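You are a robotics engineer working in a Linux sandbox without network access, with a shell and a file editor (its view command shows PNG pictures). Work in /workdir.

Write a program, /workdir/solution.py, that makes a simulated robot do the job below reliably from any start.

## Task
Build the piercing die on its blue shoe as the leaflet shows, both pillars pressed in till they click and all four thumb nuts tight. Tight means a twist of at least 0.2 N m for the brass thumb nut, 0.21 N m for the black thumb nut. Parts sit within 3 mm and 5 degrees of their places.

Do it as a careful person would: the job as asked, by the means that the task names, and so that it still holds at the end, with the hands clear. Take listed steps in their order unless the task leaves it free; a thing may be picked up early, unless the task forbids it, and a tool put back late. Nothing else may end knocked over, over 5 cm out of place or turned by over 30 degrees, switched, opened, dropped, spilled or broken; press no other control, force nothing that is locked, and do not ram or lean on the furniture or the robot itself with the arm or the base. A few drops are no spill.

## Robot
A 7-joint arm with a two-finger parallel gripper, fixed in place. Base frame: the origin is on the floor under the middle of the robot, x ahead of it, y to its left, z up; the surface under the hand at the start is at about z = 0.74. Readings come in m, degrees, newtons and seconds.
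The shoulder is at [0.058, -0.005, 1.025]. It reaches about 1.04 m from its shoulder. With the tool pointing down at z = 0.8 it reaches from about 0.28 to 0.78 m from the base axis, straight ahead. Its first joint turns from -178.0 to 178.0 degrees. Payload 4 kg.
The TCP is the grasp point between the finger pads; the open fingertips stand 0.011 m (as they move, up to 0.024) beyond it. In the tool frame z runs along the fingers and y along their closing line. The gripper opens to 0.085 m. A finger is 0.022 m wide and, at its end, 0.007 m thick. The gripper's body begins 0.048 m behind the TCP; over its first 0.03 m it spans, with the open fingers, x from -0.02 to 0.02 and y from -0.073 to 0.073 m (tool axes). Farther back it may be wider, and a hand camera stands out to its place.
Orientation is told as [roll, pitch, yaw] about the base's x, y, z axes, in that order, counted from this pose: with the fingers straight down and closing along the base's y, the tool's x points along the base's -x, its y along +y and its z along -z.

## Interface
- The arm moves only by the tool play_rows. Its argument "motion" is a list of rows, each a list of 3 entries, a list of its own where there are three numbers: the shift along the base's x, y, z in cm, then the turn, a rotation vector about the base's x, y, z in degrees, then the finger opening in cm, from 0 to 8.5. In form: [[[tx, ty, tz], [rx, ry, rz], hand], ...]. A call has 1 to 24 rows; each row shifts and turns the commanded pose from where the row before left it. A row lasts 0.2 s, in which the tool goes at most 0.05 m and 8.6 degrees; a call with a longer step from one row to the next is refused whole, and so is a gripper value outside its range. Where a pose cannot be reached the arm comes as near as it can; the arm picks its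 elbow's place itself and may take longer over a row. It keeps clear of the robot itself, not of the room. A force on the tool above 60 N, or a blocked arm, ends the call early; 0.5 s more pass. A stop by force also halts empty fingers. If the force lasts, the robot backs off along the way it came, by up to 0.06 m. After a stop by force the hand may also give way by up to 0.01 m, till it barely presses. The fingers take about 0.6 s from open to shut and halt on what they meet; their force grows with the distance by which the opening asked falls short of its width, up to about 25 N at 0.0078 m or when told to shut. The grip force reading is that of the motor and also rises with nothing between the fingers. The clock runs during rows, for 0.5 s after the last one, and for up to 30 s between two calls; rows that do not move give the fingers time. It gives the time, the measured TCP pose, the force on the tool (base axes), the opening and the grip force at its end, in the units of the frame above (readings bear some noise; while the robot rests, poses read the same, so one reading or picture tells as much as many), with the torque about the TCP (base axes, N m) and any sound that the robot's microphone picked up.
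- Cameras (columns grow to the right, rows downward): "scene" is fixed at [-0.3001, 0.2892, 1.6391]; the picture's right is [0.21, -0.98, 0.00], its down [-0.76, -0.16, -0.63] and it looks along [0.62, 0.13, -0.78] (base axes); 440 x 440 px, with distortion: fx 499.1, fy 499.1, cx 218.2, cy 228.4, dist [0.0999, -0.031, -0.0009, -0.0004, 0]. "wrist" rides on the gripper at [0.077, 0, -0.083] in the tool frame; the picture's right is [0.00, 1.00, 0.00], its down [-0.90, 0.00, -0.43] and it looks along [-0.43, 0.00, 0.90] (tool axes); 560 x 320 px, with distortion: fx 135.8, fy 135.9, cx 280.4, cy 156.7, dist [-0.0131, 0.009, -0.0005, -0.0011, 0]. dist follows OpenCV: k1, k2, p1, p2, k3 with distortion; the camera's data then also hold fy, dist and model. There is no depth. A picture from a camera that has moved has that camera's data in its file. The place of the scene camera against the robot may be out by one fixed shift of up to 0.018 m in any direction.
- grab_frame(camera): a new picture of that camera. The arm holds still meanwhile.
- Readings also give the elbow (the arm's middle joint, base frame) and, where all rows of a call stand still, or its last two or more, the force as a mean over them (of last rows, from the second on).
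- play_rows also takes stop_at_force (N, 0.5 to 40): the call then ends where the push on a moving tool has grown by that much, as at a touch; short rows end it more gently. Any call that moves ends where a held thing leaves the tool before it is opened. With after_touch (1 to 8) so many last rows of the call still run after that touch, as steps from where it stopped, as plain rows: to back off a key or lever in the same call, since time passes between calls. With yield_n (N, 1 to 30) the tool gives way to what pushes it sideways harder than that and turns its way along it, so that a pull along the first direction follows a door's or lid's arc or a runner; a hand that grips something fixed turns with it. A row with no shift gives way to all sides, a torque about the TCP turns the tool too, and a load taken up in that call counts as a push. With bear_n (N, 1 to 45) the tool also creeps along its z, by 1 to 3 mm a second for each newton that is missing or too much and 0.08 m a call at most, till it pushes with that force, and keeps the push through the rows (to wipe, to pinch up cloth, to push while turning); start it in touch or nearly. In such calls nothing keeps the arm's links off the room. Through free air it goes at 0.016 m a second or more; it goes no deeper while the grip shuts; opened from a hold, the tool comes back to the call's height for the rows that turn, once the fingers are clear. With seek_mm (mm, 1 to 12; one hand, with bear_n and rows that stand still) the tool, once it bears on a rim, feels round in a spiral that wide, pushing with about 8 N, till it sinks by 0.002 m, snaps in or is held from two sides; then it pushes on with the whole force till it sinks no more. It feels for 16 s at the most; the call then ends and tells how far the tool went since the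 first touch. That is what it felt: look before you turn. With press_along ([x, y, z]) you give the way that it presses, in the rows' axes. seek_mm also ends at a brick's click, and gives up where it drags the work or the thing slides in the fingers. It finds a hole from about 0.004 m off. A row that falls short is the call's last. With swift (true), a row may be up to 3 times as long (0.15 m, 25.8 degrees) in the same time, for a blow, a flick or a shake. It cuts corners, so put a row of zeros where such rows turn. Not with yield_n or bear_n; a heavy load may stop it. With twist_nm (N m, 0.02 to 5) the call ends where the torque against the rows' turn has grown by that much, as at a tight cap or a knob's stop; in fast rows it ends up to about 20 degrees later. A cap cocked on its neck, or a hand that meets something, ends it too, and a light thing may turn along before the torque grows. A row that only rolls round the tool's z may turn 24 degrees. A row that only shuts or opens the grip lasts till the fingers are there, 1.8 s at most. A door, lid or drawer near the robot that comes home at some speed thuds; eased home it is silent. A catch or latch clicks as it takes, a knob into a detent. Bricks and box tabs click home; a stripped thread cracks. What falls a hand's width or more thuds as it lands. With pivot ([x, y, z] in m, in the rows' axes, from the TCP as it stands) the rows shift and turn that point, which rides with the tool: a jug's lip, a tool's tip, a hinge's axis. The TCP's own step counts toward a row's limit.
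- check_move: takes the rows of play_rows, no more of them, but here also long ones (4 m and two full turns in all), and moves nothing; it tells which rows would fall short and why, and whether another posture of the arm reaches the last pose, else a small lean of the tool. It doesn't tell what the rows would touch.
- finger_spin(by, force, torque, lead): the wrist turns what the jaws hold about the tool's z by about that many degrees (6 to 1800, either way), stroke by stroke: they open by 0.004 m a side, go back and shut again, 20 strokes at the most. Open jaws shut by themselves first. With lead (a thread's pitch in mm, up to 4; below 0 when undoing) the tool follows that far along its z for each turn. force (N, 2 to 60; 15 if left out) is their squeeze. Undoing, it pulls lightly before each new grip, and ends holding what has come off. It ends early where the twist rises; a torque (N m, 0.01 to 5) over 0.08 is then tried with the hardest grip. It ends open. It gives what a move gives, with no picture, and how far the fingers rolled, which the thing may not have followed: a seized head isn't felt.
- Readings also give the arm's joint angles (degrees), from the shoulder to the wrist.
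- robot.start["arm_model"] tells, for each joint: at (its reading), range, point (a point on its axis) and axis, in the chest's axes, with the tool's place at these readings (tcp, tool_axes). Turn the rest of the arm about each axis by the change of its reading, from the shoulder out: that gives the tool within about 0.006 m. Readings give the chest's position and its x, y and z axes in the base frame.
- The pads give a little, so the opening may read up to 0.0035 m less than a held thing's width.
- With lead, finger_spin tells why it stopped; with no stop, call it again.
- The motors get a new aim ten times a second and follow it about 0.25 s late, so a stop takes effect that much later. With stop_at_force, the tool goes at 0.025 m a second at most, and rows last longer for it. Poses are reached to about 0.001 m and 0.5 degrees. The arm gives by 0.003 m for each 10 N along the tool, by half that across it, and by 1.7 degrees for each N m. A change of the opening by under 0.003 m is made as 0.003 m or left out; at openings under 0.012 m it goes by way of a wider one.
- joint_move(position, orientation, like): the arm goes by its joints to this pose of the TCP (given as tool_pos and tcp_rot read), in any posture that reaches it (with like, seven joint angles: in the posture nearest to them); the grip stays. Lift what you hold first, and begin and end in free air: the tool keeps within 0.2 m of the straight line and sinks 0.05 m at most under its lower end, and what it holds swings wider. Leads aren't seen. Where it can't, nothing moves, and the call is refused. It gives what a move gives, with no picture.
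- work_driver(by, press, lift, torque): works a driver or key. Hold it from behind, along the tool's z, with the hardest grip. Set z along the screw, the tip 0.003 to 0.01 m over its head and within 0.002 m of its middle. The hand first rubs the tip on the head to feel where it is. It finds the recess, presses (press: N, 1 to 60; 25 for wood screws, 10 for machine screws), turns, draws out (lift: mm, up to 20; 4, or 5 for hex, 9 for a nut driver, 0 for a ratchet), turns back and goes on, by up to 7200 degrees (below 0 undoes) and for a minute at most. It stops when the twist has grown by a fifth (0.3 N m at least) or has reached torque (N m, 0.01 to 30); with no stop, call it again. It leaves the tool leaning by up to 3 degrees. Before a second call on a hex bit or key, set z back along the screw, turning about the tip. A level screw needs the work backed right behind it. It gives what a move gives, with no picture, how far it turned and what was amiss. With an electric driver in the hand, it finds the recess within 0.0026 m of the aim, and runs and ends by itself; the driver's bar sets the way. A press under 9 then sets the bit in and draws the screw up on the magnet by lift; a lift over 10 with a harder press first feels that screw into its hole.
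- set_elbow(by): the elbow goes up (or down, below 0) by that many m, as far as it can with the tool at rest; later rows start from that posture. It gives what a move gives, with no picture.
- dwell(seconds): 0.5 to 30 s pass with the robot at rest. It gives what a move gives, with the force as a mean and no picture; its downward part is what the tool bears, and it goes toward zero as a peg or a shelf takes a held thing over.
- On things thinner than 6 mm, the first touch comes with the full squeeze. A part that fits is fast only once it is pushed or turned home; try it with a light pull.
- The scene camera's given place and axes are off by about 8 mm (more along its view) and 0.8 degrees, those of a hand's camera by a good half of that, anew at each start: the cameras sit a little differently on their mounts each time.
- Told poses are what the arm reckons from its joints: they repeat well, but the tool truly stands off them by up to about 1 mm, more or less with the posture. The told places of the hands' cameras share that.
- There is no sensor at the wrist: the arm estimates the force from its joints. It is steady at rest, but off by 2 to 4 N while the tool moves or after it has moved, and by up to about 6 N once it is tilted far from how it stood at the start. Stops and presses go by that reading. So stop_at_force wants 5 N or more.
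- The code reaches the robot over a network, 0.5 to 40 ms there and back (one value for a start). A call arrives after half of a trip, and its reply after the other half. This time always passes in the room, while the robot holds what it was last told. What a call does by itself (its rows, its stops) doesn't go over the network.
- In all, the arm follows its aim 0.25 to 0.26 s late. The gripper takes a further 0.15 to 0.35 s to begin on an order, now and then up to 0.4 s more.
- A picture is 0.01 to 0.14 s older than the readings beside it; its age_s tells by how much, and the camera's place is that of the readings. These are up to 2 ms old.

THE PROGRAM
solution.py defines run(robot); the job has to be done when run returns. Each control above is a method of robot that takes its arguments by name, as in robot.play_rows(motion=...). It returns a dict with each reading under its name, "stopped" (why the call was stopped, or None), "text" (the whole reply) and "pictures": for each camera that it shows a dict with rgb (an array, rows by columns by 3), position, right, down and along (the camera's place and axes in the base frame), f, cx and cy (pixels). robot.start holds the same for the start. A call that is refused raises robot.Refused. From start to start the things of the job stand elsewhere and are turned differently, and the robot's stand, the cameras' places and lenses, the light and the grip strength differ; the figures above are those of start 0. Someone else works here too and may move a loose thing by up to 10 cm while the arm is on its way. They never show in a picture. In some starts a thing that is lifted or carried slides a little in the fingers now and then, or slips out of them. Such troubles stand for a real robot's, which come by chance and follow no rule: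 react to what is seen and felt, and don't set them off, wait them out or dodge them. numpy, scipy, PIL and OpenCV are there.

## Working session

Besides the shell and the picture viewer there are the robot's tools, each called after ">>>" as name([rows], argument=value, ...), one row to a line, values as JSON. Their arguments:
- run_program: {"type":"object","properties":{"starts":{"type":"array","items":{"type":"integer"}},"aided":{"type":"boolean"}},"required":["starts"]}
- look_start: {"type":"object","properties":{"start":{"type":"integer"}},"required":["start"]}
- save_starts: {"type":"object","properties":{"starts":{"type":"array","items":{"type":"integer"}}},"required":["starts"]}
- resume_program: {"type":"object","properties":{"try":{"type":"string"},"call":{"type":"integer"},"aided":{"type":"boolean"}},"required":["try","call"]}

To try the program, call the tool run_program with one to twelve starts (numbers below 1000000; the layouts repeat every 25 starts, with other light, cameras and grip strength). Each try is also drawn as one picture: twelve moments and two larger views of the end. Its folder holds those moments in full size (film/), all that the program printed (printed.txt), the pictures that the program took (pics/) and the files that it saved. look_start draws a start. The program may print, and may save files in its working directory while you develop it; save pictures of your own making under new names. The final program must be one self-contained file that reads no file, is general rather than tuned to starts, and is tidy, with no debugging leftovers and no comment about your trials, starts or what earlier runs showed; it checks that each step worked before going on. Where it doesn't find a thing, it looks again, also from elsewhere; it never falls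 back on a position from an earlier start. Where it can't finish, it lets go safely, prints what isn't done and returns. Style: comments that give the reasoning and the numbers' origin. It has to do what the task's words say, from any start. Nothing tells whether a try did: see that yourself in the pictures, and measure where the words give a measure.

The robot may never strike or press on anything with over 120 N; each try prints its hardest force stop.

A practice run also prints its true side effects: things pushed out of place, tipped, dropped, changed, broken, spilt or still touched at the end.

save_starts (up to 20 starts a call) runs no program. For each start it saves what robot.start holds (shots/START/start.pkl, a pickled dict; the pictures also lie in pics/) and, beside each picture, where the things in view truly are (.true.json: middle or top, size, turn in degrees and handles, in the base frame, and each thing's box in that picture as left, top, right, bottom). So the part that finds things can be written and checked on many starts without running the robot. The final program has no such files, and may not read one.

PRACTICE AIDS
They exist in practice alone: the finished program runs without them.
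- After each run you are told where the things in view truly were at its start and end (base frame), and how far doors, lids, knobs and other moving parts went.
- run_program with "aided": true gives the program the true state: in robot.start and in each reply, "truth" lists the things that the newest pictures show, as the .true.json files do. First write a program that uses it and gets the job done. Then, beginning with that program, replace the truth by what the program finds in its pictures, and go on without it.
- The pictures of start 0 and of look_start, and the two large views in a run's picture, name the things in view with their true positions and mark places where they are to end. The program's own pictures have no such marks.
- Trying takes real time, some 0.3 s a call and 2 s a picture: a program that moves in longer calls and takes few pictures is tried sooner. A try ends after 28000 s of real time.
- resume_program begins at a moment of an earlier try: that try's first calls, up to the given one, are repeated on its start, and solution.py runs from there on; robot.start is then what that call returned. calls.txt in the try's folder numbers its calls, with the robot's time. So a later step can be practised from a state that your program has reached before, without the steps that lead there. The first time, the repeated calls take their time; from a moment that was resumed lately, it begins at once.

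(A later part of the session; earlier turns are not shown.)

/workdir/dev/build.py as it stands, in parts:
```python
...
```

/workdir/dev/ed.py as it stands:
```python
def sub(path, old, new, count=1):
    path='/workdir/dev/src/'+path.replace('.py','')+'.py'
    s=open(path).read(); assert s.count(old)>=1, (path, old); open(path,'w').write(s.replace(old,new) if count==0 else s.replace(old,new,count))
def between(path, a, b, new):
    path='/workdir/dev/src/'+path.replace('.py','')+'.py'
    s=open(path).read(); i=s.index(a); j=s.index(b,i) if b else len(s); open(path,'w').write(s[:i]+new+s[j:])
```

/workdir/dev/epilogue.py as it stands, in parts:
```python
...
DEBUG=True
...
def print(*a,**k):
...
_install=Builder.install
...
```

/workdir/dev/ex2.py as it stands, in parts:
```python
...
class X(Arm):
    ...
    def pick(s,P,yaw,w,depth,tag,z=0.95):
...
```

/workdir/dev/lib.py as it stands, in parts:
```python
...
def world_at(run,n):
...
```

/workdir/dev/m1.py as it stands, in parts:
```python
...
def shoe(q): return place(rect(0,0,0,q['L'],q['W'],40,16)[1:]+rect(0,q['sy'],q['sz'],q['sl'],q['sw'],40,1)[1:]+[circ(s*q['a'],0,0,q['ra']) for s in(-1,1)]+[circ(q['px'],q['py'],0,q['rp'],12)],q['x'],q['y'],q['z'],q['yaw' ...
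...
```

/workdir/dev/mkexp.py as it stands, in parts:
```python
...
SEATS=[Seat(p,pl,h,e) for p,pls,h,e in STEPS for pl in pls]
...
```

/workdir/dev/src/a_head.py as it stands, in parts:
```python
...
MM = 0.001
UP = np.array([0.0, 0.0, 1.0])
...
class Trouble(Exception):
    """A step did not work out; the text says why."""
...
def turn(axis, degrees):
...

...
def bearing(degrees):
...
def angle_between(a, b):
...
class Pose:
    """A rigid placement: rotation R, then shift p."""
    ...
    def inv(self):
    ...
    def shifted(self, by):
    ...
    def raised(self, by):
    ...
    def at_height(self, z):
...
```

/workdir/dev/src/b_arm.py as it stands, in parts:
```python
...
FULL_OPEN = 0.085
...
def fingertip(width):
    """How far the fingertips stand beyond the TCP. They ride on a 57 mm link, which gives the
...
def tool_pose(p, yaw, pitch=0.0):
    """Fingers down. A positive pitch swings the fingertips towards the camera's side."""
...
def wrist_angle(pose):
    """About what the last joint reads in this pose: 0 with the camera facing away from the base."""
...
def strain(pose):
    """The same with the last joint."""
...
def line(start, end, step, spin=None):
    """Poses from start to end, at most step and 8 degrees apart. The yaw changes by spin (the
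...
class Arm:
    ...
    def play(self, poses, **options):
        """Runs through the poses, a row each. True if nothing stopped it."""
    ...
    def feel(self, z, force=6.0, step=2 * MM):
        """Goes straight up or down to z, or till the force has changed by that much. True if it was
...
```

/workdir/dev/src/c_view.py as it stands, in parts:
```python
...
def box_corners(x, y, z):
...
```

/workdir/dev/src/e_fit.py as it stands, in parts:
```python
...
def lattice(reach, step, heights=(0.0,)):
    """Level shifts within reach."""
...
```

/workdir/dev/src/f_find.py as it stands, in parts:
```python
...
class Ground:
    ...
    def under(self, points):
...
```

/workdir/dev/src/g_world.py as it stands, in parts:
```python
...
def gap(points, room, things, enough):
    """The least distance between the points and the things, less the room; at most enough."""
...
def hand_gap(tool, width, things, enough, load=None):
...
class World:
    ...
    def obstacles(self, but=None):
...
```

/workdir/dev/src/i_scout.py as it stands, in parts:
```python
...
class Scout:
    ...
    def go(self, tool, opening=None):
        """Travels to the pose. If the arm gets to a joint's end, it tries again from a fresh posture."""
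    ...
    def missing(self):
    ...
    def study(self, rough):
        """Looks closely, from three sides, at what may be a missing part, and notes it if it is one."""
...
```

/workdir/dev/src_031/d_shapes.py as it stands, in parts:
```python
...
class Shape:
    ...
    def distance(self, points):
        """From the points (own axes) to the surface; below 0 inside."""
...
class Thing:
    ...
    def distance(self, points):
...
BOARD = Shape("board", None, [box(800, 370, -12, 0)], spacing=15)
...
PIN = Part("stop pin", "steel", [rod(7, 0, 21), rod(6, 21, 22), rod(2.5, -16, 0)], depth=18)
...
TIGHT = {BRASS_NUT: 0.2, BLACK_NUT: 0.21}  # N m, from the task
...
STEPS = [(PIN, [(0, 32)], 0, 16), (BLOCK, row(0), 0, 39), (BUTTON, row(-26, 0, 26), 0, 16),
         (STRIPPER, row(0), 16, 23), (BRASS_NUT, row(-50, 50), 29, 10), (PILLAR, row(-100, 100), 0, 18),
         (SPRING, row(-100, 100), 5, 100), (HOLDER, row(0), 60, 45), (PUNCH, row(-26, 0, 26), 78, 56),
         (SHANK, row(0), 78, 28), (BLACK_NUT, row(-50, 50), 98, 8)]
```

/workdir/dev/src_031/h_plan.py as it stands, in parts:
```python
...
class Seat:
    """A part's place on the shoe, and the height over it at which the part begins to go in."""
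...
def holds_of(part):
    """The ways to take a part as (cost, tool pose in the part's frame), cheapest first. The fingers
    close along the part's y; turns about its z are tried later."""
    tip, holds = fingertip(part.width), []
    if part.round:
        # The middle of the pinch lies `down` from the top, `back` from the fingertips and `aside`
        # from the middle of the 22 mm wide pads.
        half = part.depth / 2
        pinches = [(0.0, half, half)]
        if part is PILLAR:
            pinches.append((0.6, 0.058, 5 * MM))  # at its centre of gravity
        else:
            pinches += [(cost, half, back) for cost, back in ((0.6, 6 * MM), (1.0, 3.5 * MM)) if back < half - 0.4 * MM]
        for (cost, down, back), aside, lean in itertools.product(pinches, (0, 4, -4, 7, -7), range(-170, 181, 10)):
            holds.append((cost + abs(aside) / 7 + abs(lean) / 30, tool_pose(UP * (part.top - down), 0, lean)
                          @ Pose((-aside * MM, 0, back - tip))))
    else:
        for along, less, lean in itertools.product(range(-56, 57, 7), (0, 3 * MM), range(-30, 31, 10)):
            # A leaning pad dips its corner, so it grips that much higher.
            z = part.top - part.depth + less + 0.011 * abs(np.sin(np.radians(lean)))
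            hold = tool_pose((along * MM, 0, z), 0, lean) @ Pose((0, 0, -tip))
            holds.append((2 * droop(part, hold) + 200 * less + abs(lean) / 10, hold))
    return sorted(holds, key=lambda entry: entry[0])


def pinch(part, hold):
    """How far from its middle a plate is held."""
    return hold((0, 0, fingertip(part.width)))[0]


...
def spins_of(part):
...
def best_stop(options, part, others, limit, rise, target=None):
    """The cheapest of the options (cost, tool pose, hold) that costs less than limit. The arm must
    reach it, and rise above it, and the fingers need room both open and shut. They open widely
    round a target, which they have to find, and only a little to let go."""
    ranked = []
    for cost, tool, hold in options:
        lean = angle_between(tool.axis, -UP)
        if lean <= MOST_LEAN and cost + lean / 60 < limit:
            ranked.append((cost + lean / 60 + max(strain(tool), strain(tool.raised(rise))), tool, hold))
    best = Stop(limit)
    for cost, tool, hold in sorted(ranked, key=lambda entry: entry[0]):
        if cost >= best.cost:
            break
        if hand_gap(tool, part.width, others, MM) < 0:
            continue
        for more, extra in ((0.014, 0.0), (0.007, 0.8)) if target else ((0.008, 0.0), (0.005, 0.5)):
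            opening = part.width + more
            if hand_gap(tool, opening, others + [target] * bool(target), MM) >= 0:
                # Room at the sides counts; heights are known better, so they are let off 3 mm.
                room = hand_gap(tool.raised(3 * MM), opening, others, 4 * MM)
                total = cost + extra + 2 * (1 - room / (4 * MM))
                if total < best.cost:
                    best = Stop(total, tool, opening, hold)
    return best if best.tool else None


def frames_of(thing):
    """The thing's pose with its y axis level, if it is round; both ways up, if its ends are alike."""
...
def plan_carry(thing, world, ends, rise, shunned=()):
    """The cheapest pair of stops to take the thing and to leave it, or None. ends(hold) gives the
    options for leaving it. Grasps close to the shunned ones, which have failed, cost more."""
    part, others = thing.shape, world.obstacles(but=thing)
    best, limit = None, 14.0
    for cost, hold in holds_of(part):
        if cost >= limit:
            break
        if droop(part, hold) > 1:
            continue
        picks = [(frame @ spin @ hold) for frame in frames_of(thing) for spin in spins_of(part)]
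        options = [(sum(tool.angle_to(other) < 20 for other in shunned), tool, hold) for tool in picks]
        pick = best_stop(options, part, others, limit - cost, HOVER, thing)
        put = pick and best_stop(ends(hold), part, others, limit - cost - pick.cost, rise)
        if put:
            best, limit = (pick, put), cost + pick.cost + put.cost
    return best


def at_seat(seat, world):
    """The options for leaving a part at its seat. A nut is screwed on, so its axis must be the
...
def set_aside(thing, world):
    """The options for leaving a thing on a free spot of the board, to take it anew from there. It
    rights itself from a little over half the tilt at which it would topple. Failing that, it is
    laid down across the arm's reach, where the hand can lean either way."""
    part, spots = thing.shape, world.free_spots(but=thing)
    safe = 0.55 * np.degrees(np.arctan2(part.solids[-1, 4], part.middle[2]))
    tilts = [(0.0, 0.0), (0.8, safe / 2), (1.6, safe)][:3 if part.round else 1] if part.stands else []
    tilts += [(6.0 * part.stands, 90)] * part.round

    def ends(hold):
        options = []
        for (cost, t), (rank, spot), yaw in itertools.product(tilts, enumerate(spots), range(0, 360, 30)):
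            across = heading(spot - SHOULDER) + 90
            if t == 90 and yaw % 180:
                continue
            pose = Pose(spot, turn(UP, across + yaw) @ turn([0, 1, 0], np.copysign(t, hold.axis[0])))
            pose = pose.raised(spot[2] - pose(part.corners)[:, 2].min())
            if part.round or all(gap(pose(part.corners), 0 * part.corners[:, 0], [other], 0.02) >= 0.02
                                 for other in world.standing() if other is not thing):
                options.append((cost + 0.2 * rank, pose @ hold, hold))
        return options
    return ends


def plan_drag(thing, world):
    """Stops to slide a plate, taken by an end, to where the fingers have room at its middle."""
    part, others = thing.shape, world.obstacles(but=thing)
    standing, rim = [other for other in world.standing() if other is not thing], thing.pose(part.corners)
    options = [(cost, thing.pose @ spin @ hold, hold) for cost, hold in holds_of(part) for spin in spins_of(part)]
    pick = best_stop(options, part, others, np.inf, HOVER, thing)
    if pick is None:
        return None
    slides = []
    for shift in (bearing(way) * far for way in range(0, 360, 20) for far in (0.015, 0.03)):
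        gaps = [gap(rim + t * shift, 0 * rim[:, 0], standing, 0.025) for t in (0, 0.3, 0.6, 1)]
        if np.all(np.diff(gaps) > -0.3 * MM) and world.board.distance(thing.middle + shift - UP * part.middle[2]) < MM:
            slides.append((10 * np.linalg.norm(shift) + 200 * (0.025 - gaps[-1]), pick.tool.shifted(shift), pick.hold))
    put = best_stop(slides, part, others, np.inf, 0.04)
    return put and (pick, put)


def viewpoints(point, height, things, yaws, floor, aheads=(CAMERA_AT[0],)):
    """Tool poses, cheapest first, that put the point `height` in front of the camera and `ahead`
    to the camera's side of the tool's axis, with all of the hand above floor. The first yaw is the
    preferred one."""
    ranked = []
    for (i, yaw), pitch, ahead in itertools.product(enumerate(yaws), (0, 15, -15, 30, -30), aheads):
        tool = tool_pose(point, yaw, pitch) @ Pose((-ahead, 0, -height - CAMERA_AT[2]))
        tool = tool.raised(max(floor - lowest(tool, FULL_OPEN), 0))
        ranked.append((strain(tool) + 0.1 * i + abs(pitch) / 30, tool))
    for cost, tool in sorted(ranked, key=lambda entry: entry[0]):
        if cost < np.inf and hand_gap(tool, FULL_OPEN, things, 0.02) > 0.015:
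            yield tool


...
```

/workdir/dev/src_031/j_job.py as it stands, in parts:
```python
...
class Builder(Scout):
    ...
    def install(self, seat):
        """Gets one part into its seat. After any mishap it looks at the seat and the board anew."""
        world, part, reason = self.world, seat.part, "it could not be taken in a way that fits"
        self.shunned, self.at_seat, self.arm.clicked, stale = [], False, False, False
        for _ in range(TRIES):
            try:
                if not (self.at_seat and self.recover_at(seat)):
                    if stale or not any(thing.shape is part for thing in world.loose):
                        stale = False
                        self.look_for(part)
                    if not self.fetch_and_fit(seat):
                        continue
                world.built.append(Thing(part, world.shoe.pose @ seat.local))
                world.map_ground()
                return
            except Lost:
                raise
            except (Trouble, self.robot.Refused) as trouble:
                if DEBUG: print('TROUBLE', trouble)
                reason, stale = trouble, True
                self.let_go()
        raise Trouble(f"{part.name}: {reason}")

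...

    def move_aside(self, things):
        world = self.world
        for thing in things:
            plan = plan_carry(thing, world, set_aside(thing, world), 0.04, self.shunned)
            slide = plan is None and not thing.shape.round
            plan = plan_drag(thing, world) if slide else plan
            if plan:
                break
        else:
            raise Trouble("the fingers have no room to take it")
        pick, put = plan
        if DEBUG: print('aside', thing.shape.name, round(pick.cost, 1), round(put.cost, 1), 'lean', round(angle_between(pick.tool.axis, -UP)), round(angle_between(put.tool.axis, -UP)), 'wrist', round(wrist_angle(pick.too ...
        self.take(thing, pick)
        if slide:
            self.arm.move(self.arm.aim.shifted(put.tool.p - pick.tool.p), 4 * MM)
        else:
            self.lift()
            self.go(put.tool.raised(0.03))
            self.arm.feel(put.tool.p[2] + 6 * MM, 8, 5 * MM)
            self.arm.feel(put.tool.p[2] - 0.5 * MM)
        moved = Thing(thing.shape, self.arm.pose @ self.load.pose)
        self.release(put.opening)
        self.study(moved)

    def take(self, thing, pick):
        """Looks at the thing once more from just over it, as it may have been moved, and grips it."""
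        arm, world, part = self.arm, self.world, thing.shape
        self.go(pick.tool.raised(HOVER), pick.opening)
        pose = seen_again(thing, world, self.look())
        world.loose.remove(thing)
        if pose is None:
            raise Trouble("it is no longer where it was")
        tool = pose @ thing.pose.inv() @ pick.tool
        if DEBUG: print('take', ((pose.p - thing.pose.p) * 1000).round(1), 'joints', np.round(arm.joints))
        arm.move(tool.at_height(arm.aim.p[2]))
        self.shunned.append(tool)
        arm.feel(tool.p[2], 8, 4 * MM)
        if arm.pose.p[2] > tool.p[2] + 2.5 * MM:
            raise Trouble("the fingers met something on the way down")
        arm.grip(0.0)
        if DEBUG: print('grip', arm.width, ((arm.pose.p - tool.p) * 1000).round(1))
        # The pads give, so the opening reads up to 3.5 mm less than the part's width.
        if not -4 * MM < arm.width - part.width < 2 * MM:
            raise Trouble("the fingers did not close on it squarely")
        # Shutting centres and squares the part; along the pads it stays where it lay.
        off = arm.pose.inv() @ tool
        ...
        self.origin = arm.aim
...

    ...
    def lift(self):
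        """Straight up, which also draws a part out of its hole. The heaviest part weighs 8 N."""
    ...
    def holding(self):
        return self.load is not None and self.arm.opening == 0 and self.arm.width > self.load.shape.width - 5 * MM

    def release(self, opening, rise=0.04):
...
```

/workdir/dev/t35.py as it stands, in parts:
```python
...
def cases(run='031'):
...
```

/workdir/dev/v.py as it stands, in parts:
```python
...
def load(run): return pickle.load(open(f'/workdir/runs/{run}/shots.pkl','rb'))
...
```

```bash
cd /workdir/dev; cat > p55.py <<'E'
from ed import *
sub('h_plan','''if back < half - 0.4 * MM]
''','''if back < half - 0.4 * MM]
        if part in TIGHT:
            pinches.append((1.2, 7.5 * MM, 3.5 * MM))  # for one that lies hub up
''')
between('h_plan','def plan_drag','def viewpoints','''def plan_rake(thing, world):
    """For a thing that lies too close to others to be gripped: where to press on it with the shut
    fingertips, and how to draw it from there to leave the most room round it. None if there is no way."""
    part, others = thing.shape, world.obstacles(but=thing)
    skin, rolls = thing.pose(part.skin), part.round and 45 < thing.pose.tilt < 135
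    probes = thing.middle * [1, 1, 0] + lattice(part.radius + 0.025, 3 * MM, skin[:, 2].min() + np.array([0.005, 0.02]))
    weights = np.maximum(0.03 - thing.distance(probes), 0)

    @functools.cache
    def crowding(way, far):
        shift = bearing(way) * far
        gaps = [gap(skin + t * shift + MM * UP, 0 * skin[:, 0], others, 0) for t in (0, 0.3, 0.6, 1)]
        falls = world.ground.under(thing.middle + 1.5 * shift) < min(world.board.pose.p[2], world.ground.under(thing.middle)) - MM
        if falls or min(gaps) < gaps[0] - 0.3 * MM or world.board.pose.inv()(thing.middle + shift)[1] < BOARD.low[1]:
            return np.inf
        return np.sum(weights * (np.min([other.distance(probes + shift) for other in others], 0) < 0))

    body, options = np.r_[2 * part.solids[0, 2:4], (part.top - part.foot) * part.long], []
    for offset in np.unique(box_corners((-0.3, -0.15, 0, 0.15, 0.3), (-0.3, 0, 0.3), (-0.3, 0, 0.3)) * body, axis=0):
        off = np.linalg.norm((skin - thing.pose(UP * (part.foot + part.top) / 2 + offset))[:, :2], axis=1)
        crest = skin[np.argmax(skin[:, 2] - 0.1 * off - (off > 8 * MM))]
        for way, ahead, yaw in itertools.product(range(0, 360, 20), np.array([-6, 0, 6]) * MM, (0, 180)):
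            # A part that rolls moves half as far as the fingertips, and must stay under them.
            far = 0.01 + ahead if rolls else 0.03
            gain = 1 - crowding(way, far) / (crowding(0, 0) + 1e-9)
            tool = tool_pose(crest - ahead * bearing(way) + UP * fingertip(0), way + yaw)
            if gain > 0.05:
                options.append((strain(tool) + 30 * np.linalg.norm(offset) + 30 * abs(ahead) - 5 * gain,
                                tool, bearing(way) * far * (1 + rolls), bearing(way) * far))
    for cost, tool, stroke, shift in sorted(options, key=lambda entry: entry[0]):
        if (cost + strain(tool.shifted(stroke).raised(0.03)) < np.inf and hand_gap(tool.raised(3 * MM), 0, [thing], MM) >= 0
                and all(hand_gap(tool.shifted(t * stroke), 0, others, MM) >= 0 for t in (0, 0.5, 1))):
            return tool, stroke, Thing(part, thing.pose.shifted(shift))
    return None


''')
between('j_job','    def move_aside','    def take','''    def move_aside(self, things):
        """Sets one of the things down on a free spot or, failing that, draws it into the open."""
        for plan, move in ((lambda thing, world: plan_carry(thing, world, set_aside(thing, world), 0.04, self.shunned), self.set_down),
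                           (plan_rake, self.rake)):
            for thing in things:
                steps = plan(thing, self.world)
                if steps:
                    return self.study(move(thing, *steps))
        raise Trouble("the fingers have no room to take it")

    def set_down(self, thing, pick, put):
        if DEBUG: print('aside', thing.shape.name, round(pick.cost, 1), round(put.cost, 1), 'lean', round(angle_between(pick.tool.axis, -UP)), round(angle_between(put.tool.axis, -UP)), 'wrist', round(wrist_angle(pick.tool)), round(wrist_angle(put.tool)), 'tilt', round((put.tool @ put.hold.inv()).tilt))
        self.take(thing, pick)
        self.lift()
        self.go(put.tool.raised(0.03))
        self.arm.feel(put.tool.p[2] + 6 * MM, 8, 5 * MM)
        self.arm.feel(put.tool.p[2] - 0.5 * MM)
        moved = Thing(thing.shape, self.arm.pose @ self.load.pose)
        self.release(put.opening)
        return moved

    def rake(self, thing, tool, stroke, moved):
        """The pads grip better than the wood does: about 4 N on top draw a round part along, 12 N a plate."""
        arm = self.arm
        if DEBUG: print('rake', thing.shape.name, (self.world.shoe.pose.inv()(thing.middle) * 1000).round(), (stroke @ self.world.shoe.pose.R * 1000).round())
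        self.go(tool.raised(0.02), 0.0)
        self.world.loose.remove(thing)
        if not arm.feel(tool.p[2] - 6 * MM, step=MM):
            raise Trouble("it is no longer where it was")
        pressed = tool.at_height(arm.pose.p[2] - (2 if thing.shape.round else 6) * MM)
        arm.play(line(pressed, pressed.shifted(stroke), 2 * MM))
        if DEBUG: print('raked', ((arm.pose.p - tool.p - stroke) * 1000).round(1), np.round(arm.reply['wrist_force']))
        arm.move(arm.aim.raised(0.03), 5 * MM)
        return moved

''')
sub('j_job','if stale or not any(thing.shape is part for thing in world.loose):','if stale or part in self.missing():')
E
python3 p55.py; cat > t43.py <<'E'
from t35 import *
for r,n,name in cases():
    w=world_at(r,n)
    for t in w.loose:
        if t.shape.name!=name: continue
        st=[s for s in STEPS if s[0] is t.shape][0]; seat=Seat(st[0],st[1][0],st[2],st[3]); out=[]; t0=time.time()
        w.loose=[o for o in w.loose if o is not t]+[t]
        for k in range(6):
            if plan_carry(t,w,at_seat(seat,w),seat.entry+.015): out.append('SEAT'); break
            p=plan_carry(t,w,set_aside(t,w),.04)
            if p: new=p[1].tool@p[1].hold.inv(); out.append(f'aside{new.tilt:.0f}'); t.pose=new; continue
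            p=plan_rake(t,w)
            if not p: out.append('NONE'); break
            out.append(f'rake{(p[1]@w.shoe.pose.R*1000).round()[:2]}'); t.pose=p[2].pose
        print(r[-2:],name,*out,round(time.time()-t0),'s')
E
python3 t43.py
```

```text
50 die block rake[ 25. -17.] SEAT 1 s
52 stop pin rake[31. -8.] aside90 SEAT 10 s
52 stripper plate rake[30.  3.] rake[30.  3.] aside0 SEAT 6 s
53 black thumb nut rake[30.  5.] NONE 19 s
55 stop pin rake[-21.  25.] NONE 15 s
55 brass thumb nut rake[19. 23.] rake[-19. -23.] rake[19. 23.] rake[-19. -23.] rake[19. 23.] rake[-19. -23.] 68 s
55 black thumb nut aside90 aside29 aside0 aside0 aside0 aside0 34 s
56 stop pin rake[ 0. 20.] SEAT 14 s
58 brass thumb nut aside13 SEAT 4 s
58 brass thumb nut rake[ 0. 30.] rake[ 0. 30.] aside90 aside13 SEAT 42 s
58 brass thumb nut aside13 aside0 aside0 aside0 aside0 aside0 26 s
58 brass thumb nut rake[ 0. 30.] rake[ 0. 30.] aside90 aside13 aside0 aside0 51 s
60 punch holder rake[ 10. -28.] SEAT 1 s
```

```bash
cd /workdir/dev; cat > p56.py <<'E'
from ed import *
sub('h_plan','''                          @ Pose((-aside * MM, 0, back - tip))))
''','''                          @ Pose((-aside * MM, 0, back - tip))))
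        # One that has rolled against a wall can be taken from end to end, if the fingers open that far.
        for back, aside in itertools.product((0.7, 0.4) * int(part.size[2] < 0.07), (0, 7, -7)):
            holds.append((5 - back + abs(aside) / 7, Pose(part.middle, turn([0, 1, 0], -90)) @ tool_pose((0, 0, 0), 90)
                          @ Pose((-aside * MM, 0, back * part.width / 2 - fingertip(part.size[2])))))
''')
sub('h_plan','''def pinch(part, hold):''','''def span(part, hold):
    """How wide the part is between the fingers."""
    return part.size[2] if abs(hold.R[2, 1]) > 0.7 else part.width


def pinch(part, hold):''')
sub('h_plan','hand_gap(tool, part.width, others, MM) < 0','hand_gap(tool, span(part, hold), others, MM) < 0')
sub('h_plan','opening = part.width + more','opening = span(part, hold) + more')
sub('h_plan','best, limit = None, 14.0','best, limit = None, 22.0')
sub('h_plan','''    tilts += [(6.0 * part.stands, 90)] * part.round
''','''    tilts += [(6.0 * part.stands, 90)] * part.round + [(11.0, 180)] * (part in TIGHT and thing.pose.tilt > 120)
''')
sub('h_plan','''    laid down across the arm's reach, where the hand can lean either way."""''','''    laid down across the arm's reach, where the hand can lean either way, or left hub up."""''')
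sub('j_job','if not -4 * MM < arm.width - part.width < 2 * MM:','if not -4 * MM < arm.width - span(part, pick.hold) < 2 * MM:')
sub('j_job','''        return self.load is not None and self.arm.opening == 0 and self.arm.width > self.load.shape.width - 5 * MM
''','''        load, arm = self.load, self.arm
        return load is not None and arm.opening == 0 and arm.width > span(load.shape, load.pose.inv()) - 5 * MM
''')
E
python3 p56.py; sed -i 's/st\[1\]\[0\],st\[2\]/st[1][min([b.shape for b in w.built].count(st[0]),len(st[1])-1)],st[2]/; s/aside{new.tilt:.0f}/aside{new.tilt:.0f}{"e"*bool(span(t.shape,p[0].hold)!=t.shape.width)}/' t43.py; python3 t43.py
```

```text
50 die block rake[ 25. -17.] SEAT 1 s
52 stop pin aside90e SEAT 6 s
52 stripper plate rake[30.  3.] rake[30.  3.] aside0 SEAT 6 sTraceback (most recent call last):
  File "/workdir/dev/t43.py", line 10, in <module>
    p=plan_carry(t,w,set_aside(t,w),.04)
                     ~~~~~~~~~^^^^^
  File "/workdir/dev/src/h_plan.py", line 170, in set_aside
    tilts += [(6.0 * part.stands, 90)] * part.round + [(11.0, 180)] * (part in TIGHT and thing.pose.tilt > 120)
                                                      ~~~~~~~~~~~~~~^~~~~~~~~~~~~~~~~~~~~~~~~~~~~~~~~~~~~~~~~~~
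TypeError: can't multiply sequence by non-int of type 'numpy.bool'
```

```bash
cd /workdir/dev; python3 - <<'E'
from ed import *
sub('h_plan','* (part in TIGHT and thing.pose.tilt > 120)','* (part in TIGHT)')
E
python3 t43.py; cat mkexp.py; ls x
```

```text
50 die block rake[ 25. -17.] SEAT 1 s
52 stop pin aside90e SEAT 6 s
52 stripper plate rake[30.  3.] rake[30.  3.] aside0 SEAT 6 s
53 black thumb nut rake[30.  5.] NONE 21 s
55 stop pin rake[-21.  25.] NONE 14 s
55 brass thumb nut aside180 aside180 aside180 aside180 aside180 aside180 59 s
55 black thumb nut aside90 aside29 SEAT 16 s
56 stop pin rake[ 0. 20.] SEAT 13 s
58 brass thumb nut aside13 SEAT 3 s
58 brass thumb nut aside180 aside180 aside180 aside180 aside180 aside180 55 s
58 brass thumb nut aside13 SEAT 3 s
58 brass thumb nut aside180 aside180 aside180 aside180 aside180 aside180 54 s
60 punch holder rake[ 10. -28.] SEAT 1 s
"""python3 mkexp.py FILE RUN PIC : solution.py = sources + logging + FILE's experiment(b), restored from the state at picture PIC of RUN"""
import glob,sys
src='\n\n'.join(open(f).read().rstrip('\n')+'\n' for f in sorted(glob.glob('/workdir/dev/src/[a-r]_*.py')))
src+='\n\nSTOP_AFTER=99\nRESUME=None\n'+open('/workdir/dev/epilogue.py').read()+f'''
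SEATS=[Seat(p,pl,h,e) for p,pls,h,e in STEPS for pl in pls]
def restore(robot):
    d=pickle.load(open('/workdir/runs/{sys.argv[2]}/v/{sys.argv[3]}.pkl','rb')); W=d['world']; b=Builder(robot)
    SH={{s.name:s for s in [SHOE,BOARD,RACK,LEAFLET]+[x[0] for x in STEPS]}}
    th=lambda d: d and Thing(SH[d[0]],Pose(d[1],d[2]))
    f=[th(x) for x in W['fixed']]; w=b.world=World(f[0]); w.board,w.rack,w.leaflet=f[1:]
    w.built=[th(x) for x in W['built']]; w.loose=[th(x) for x in W['loose']]; w.map_ground()
    b.mount,b.wood,b.load=d['mount'],d['wood'],th(d['load']); b.arm.opening=0.0 if b.load else min(b.arm.width,FULL_OPEN)
    _K[0]=len(w.built)
    return b
def true(b,name):
    T=b.robot.grab_frame(camera='wrist').get('truth') or []
    T=T['things'] if isinstance(T,dict) else T
    T=sorted([t for t in T if t['name']==name],key=lambda t:np.linalg.norm(t['centre']-b.arm.pose.p))
    return T and (T[0]['centre'],T[0]['tilt'])
def run(robot):
    try: experiment(restore(Counting(robot)))
    except Exception: print(traceback.format_exc()); builtins.print(traceback.format_exc()[-600:])
'''+open(sys.argv[1]).read()
open('/workdir/solution.py','w').write(src); compile(src,'s','exec')
e1.py
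```

```bash
cd /workdir/dev; python3 - <<'E'
from ed import *
sub('h_plan','[(11.0, 180)] * (part in TIGHT)','[(6.5, 100), (11.0, 180)] * (part in TIGHT)')
sub('h_plan','if t == 90 and yaw % 180:','if t >= 90 and yaw % 180:')
E
python3 - <<'E'
from lib import *
w=world_at('031_start55',50); t=[t for t in w.loose if t.shape is PIN][0]; S=w.shoe.pose.inv()
print('board edge',S(w.board.pose((0,.185,0))),'leaflet',S(w.leaflet.pose.p),w.leaflet.pose.yaw-w.shoe.pose.yaw,t.middle,w.shoe.pose.yaw)
O=w.obstacles(but=t)
for c,h in holds_of(PIN):
    if span(PIN,h)==PIN.width: continue
    for f in frames_of(t):
        for sp in spins_of(PIN):
            tool=f@sp@h
            if angle_between(tool.axis,-UP)<35:
                g=sorted((round(1000*hand_gap(tool,.045,[o],.005),1),o.shape.name) for o in O)[0]
                print(round(c,1),(h.p*1000).round()[:2],round(angle_between(tool.axis,-UP)),round(wrist_angle(tool)),g,end=' | ')
E
```

```text
board edge [ 0.00032157  0.13498925 -0.022     ] leaflet [-0.003  0.18  -0.034] 0.0 [ 0.65893026 -0.10408701  0.74661816] -89.93224944660906
4.3 [-18.   0.] 1 -176 (np.float64(-5.8), 'board') | 4.3 [-18.   0.] 15 -175 (np.float64(-5.3), 'board') | 4.3 [-18.   0.] 30 -174 (np.float64(-6.0), 'board') | 4.3 [-18.   0.] 30 -177 (np.float64(-34.3), 'leaflet') | 4.3 [-18.   0.] 15 -176 (np.float64(-7.4), 'leaflet') | 4.6 [-20.   0.] 1 -176 (np.float64(-5.9), 'board') | 4.6 [-20.   0.] 15 -175 (np.float64(-6.0), 'board') | 4.6 [-20.   0.] 30 -174 (np.float64(-6.3), 'board') | 4.6 [-20.   0.] 30 -177 (np.float64(-34.3), 'leaflet') | 4.6 [-20.   0.] 15 -176 (np.float64(-6.9), 'leaflet') | 5.3 [-18.   7.] 1 -176 (np.float64(1.1), 'board') | 5.3 [-18.   7.] 15 -175 (np.float64(0.3), 'board') | 5.3 [-18.   7.] 30 -175 (np.float64(-5.8), 'shoe')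 | 5.3 [-18.   7.] 30 -177 (np.float64(-41.2), 'leaflet') | 5.3 [-18.   7.] 15 -176 (np.float64(-14.1), 'leaflet') | 5.3 [-18.  -7.] 1 -176 (np.float64(-6.4), 'board') | 5.3 [-18.  -7.] 15 -175 (np.float64(-6.9), 'board') | 5.3 [-18.  -7.] 30 -174 (np.float64(-7.5), 'shoe') | 5.3 [-18.  -7.] 30 -177 (np.float64(-27.3), 'leaflet') | 5.3 [-18.  -7.] 15 -176 (np.float64(-6.2), 'board') | 5.6 [-20.   7.] 1 -176 (np.float64(1.1), 'board') | 5.6 [-20.   7.] 15 -175 (np.float64(-0.2), 'board') | 5.6 [-20.   7.] 30 -175 (np.float64(-5.3), 'shoe') | 5.6 [-20.   7.] 30 -177 (np.float64(-41.2), 'leaflet') | 5.6 [-20.   7.] 15 -176 (np.float64(-13.6), 'leaflet') | 5.6 [-20.  -7.] 1 -176 (np.float64(-6.5), 'board') | 5.6 [-20.  -7.] 15 -175 (np.float64(-6.5), 'board') | 5.6 [-20.  -7.] 30 -174 (np.float64(-7.0), 'board') | 5.6 [-20.  -7.] 30 -177 (np.float64(-27.3), 'leaflet') | 5.6 [-20.  -7.] 15 -176 (np.float64(-4.8), 'board') | 
```

```bash
cd /workdir/dev; python3 - <<'E'
from ed import *
sub('h_plan','for back, aside in itertools.product((0.7, 0.4) * int(part.size[2] < 0.07), (0, 7, -7)):','for back, aside, yaw in itertools.product((0.7, 0.4) * int(part.size[2] < 0.07), (0, 7, -7), (90, -90)):')
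sub('h_plan','@ tool_pose((0, 0, 0), 90)','@ tool_pose((0, 0, 0), yaw)')
E
python3 t43.py; cat > x/e2.py <<'E'
def experiment(b):
    b.arm.opening=min(b.arm.width+.001,FULL_OPEN); k=len(b.world.built)
    if globals().get('FORGET'): b.world.loose=[t for t in b.world.loose if t.shape is not SEATS[k].part or t.pose.tilt<.01]
    _install(b,SEATS[k]); print('DONE'); builtins.print('DONE')
E
sed -i "s/RESUME=None\\\\n'/RESUME=None\\\\nDROP=None\\\\nSKIPNUT=%s\\\\n'%__import__('os').environ.get('SKIPNUT',0)/" mkexp.py; head -4 mkexp.py | tail -1; for a in 60:151 56:38 55:185 55:50 50:36 52:180; do grep -m1 "|${a#*:}\] TROUBLE" ../runs/031_start${a%:*}/log.txt | cut -c1-30; done
```

```text
50 die block rake[ 25. -17.] SEAT 1 s
52 stop pin aside90e SEAT 6 s
52 stripper plate rake[30.  3.] rake[30.  3.] aside0 SEAT 5 s
53 black thumb nut rake[30.  5.] NONE 17 s
55 stop pin aside90e SEAT 8 s
55 brass thumb nut aside100 aside27 SEAT 17 s
55 black thumb nut aside90 aside29 SEAT 14 s
56 stop pin aside90e SEAT 8 s
58 brass thumb nut aside13 SEAT 3 s
58 brass thumb nut aside100 aside27 SEAT 18 s
58 brass thumb nut aside13 SEAT 3 s
58 brass thumb nut aside100 aside27 SEAT 19 s
60 punch holder rake[ 10. -28.] SEAT 1 s
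src+='\n\nSTOP_AFTER=99\nRESUME=None\nDROP=None\nSKIPNUT=%s\n'%__import__('os').environ.get('SKIPNUT',0)+open('/workdir/dev/epilogue.py').read()+f'''
1061 [599|151] TROUBLE the fin
228 [99|38] TROUBLE the finger
1242 [598|185] TROUBLE the fin
302 [135|50] TROUBLE the finge
226 [112|36] TROUBLE the finge
1097 [534|180] TROUBLE the fin
```

```bash
cd /workdir; python3 dev/mkexp.py dev/x/e2.py 031_start50 36
```

```text
(no output)
```

>>> resume_program(try="031_start50", call=112)

```text
start 50: the program ran to its end; ended at 352 s after 55 calls; force stops 0; side effects: die block is still touched; picture: runs/032_start50/film.png
truly, at the start (base frame, m): die spring middle [0.554, 0.414, 0.779], turned 138.0 degrees; die spring middle [0.662, 0.174, 0.779], turned 73.0 degrees; die block middle [0.09, 0.631, 0.76], turned -66.0 degrees; stripper plate middle [0.073, 0.524, 0.758], turned -54.0 degrees; punch holder middle [0.252, 0.308, 0.775], turned -55.0 degrees; shank plate middle [0.48, 0.197, 0.779], turned 15.0 degrees; stop pin middle [0.301, 0.612, 0.785], turned -45.0 degrees; die button middle [0.561, 0.298, 0.76], turned -166.0 degrees; piercing punch middle [0.152, 0.661, 0.785], turned -45.0 degrees; die button middle [0.304, 0.352, 0.76], turned -65.0 degrees; piercing punch middle [0.194, 0.619, 0.785], turned -45.0 degrees; die button middle [0.699, 0.276, 0.76], turned 59.0 degrees; piercing punch middle [0.237, 0.576, 0.785], turned -45.0 degrees; guide pillar middle [0.205, 0.707, 0.825], turned -45.0 degrees; guide pillar middle [0.255, 0.658, 0.825], turned -45.0 degrees; brass thumb nut middle [0.556, 0.062, 0.759], turned 163.0 degrees
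truly, at the end (base frame, m): die spring middle [0.554, 0.414, 0.779], turned 138.0 degrees; die spring middle [0.662, 0.174, 0.779], turned 73.0 degrees; die block middle [0.385, 0.414, 0.782], turned -45.0 degrees; stripper plate middle [0.073, 0.524, 0.758], turned -54.0 degrees; punch holder middle [0.252, 0.308, 0.775], turned -55.0 degrees; shank plate middle [0.493, 0.123, 0.779], turned 18.0 degrees; stop pin middle [0.408, 0.437, 0.777], turned -90.0 degrees; die button middle [0.561, 0.298, 0.76], turned -165.0 degrees; piercing punch middle [0.152, 0.661, 0.785], turned -45.0 degrees; die button middle [0.304, 0.352, 0.76], turned -65.0 degrees; die button middle [0.699, 0.276, 0.76], turned 59.0 degrees; brass thumb nut middle [0.557, 0.062, 0.759], turned 163.0 degrees; brass thumb nut middle [0.385, 0.116, 0.759], turned 127.0 degrees; black thumb nut middle [0.746, 0.259, 0.75], turned 131.0 degrees; black thumb nut middle [0.58, 0.238, 0.759], turned -88.0 degrees; die shoe middle [0.385, 0.414, 0.781], turned -45.0 degrees
DONE
```

```bash
cd /workdir; cat > dev/lg.sh <<'E'
#!/bin/bash
# lg.sh RUN [from-pattern] : compact log
sed -n "/${2:-.}/,\$p" /workdir/runs/$1/log.txt | grep -v -E "\] (shoe|aim|seated|gauge|stroke|slide|take|peck|nudge|first|nut down|pinch)" | sed 's/array//g; s/  */ /g; s/stopped in row/row/; s/; the commanded.*//' | cut -c1-${4:-120} | head -${3:-30}
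E
chmod +x dev/lg.sh; dev/lg.sh 032_start50; python3 dev/mkexp.py dev/x/e2.py 031_start55 50
```

```text
226 [0|0] rake die block [-310. -50. -14.] [ 25. -17. 0.]
243 [6|0] raked [-0.8 4.7 -0.2] [-0. 5. 7.]
261 [14|3] study die block -> ('die block', (0.59), ([-309. , -52.4, -14. ]), (0.0), -106)
261 [14|3] rake die block [-309. -52. -14.] [ 25. -17. 0.]
283 [20|3] raked [-0.8 3.7 -0.4] [-1. 4. 7.]
301 [28|6] study die block -> ('die block', (0.58), ([-303.6, -56.3, -14. ]), (0.0), -108)
301 [28|6] plan die block 2.6 0.8 lean 20 20 wrist 61 98
310 [31|7] again die block 0.75 [0. 0. 0.]
317 [34|7] grip 0.0439 [-0.8 0.5 -0.3]
333 [43|9] down -0.1 [0.1 0.4] [-1. 0. 1.]
346 [52|10] touched 0.0
352 [55|10] touched -0.2
352 [55|10] DONE
```

>>> resume_program(try="031_start55", call=135)

```text
start 55: the program ran to its end; ended at 395 s after 49 calls; force stops 0; side effects: die stop is still touched; picture: runs/033_start55/film.png
truly, at the start (base frame, m): die spring middle [0.571, -0.398, 0.779], turned -76.0 degrees; die spring middle [0.367, -0.294, 0.779], turned -71.0 degrees; die block middle [0.408, 0.087, 0.76], turned -2.0 degrees; stripper plate middle [0.369, 0.2, 0.758], turned -91.0 degrees; punch holder middle [0.348, -0.14, 0.775], turned 87.0 degrees; shank plate middle [0.35, -0.405, 0.779], turned -90.0 degrees; stop pin middle [0.595, 0.07, 0.785], turned -90.0 degrees; die button middle [0.464, -0.372, 0.76], turned -126.0 degrees; piercing punch middle [0.525, 0.21, 0.785], turned -90.0 degrees; die button middle [0.586, -0.446, 0.76], turned 126.0 degrees; piercing punch middle [0.525, 0.15, 0.785], turned -90.0 degrees; die button middle [0.667, -0.372, 0.748], turned 87.0 degrees; piercing punch middle [0.525, 0.09, 0.785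], turned -90.0 degrees; guide pillar middle [0.595, 0.205, 0.825], turned -90.0 degrees; guide pillar middle [0.595, 0.135, 0.825], turned -90.0 degrees; brass thumb nut middle [0.629, -0.31, 0.759], turned -112.0 degrees
truly, at the end (base frame, m): die spring middle [0.571, -0.398, 0.779], turned -76.0 degrees; die spring middle [0.367, -0.294, 0.779], turned -71.0 degrees; die block middle [0.408, 0.087, 0.76], turned -2.0 degrees; stripper plate middle [0.369, 0.2, 0.758], turned -91.0 degrees; punch holder middle [0.348, -0.14, 0.775], turned 87.0 degrees; shank plate middle [0.35, -0.405, 0.779], turned -90.0 degrees; stop pin middle [0.547, -0.129, 0.777], turned -52.0 degrees; die button middle [0.464, -0.372, 0.76], turned -126.0 degrees; piercing punch middle [0.525, 0.21, 0.785], turned -90.0 degrees; die button middle [0.586, -0.446, 0.76], turned 126.0 degrees; piercing punch middle [0.525, 0.15, 0.785], turned -90.0 degrees; die button middle [0.667, -0.372, 0.748], turned 87.0 degrees; piercing punch middle [0.525, 0.09, 0.785], turned -90.0 degrees; guide pillar middle [0.595, 0.205, 0.825], turned -90.0 degrees; guide pillar middle [0.595, 0.135, 0.825], turned -90.0 degrees; brass thumb nut middle [0.629, -0.31, 0.759], turned -112.0 degrees
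DONE
```

```bash
cd /workdir/dev; python3 - <<'E'
from ed import *
sub('j_job','(2 if thing.shape.round else 6) * MM','(3 if thing.shape.round else 12) * MM')
sub('j_job','about 4 N on top draw a round part along, 12 N a plate.','about 5 N on top draw a round part along, 20 N a plate.')
E
./lg.sh 033_start55 | head -12; cp -r src src_034; cd ..; DROP='{"*":.3,"stop pin":.2,"die button":.15,"piercing punch":.25}' SEED=2 SKIPNUT=1 python3 dev/build.py dev
```

```text
302 [0|0] aside stop pin 2.2 0.0 lean 15 0 wrist 5 0 tilt 90
317 [4|1] again stop pin 0.44 [-1. 0. 0.]
323 [7|1] grip 0.038 [-0.2 -0.3 -0.1]
349 [22|5] study stop pin -> ('stop pin', (0.53), ([183.4, -11.1, -14.9]), (88.6), -34)
349 [22|5] plan stop pin 1.2 0.9 lean 59 30 wrist 119 -1
360 [25|6] again stop pin 0.47 [-1. -1. 0.]
365 [28|6] grip 0.014 [ 0.5 -0.4 -0.3]
384 [40|8] down 1.3 [ 0.4 -0.1] [ 2. -1. 0.]
395 [49|9] touched 0.1
395 [49|9] DONE
2337 lines
```

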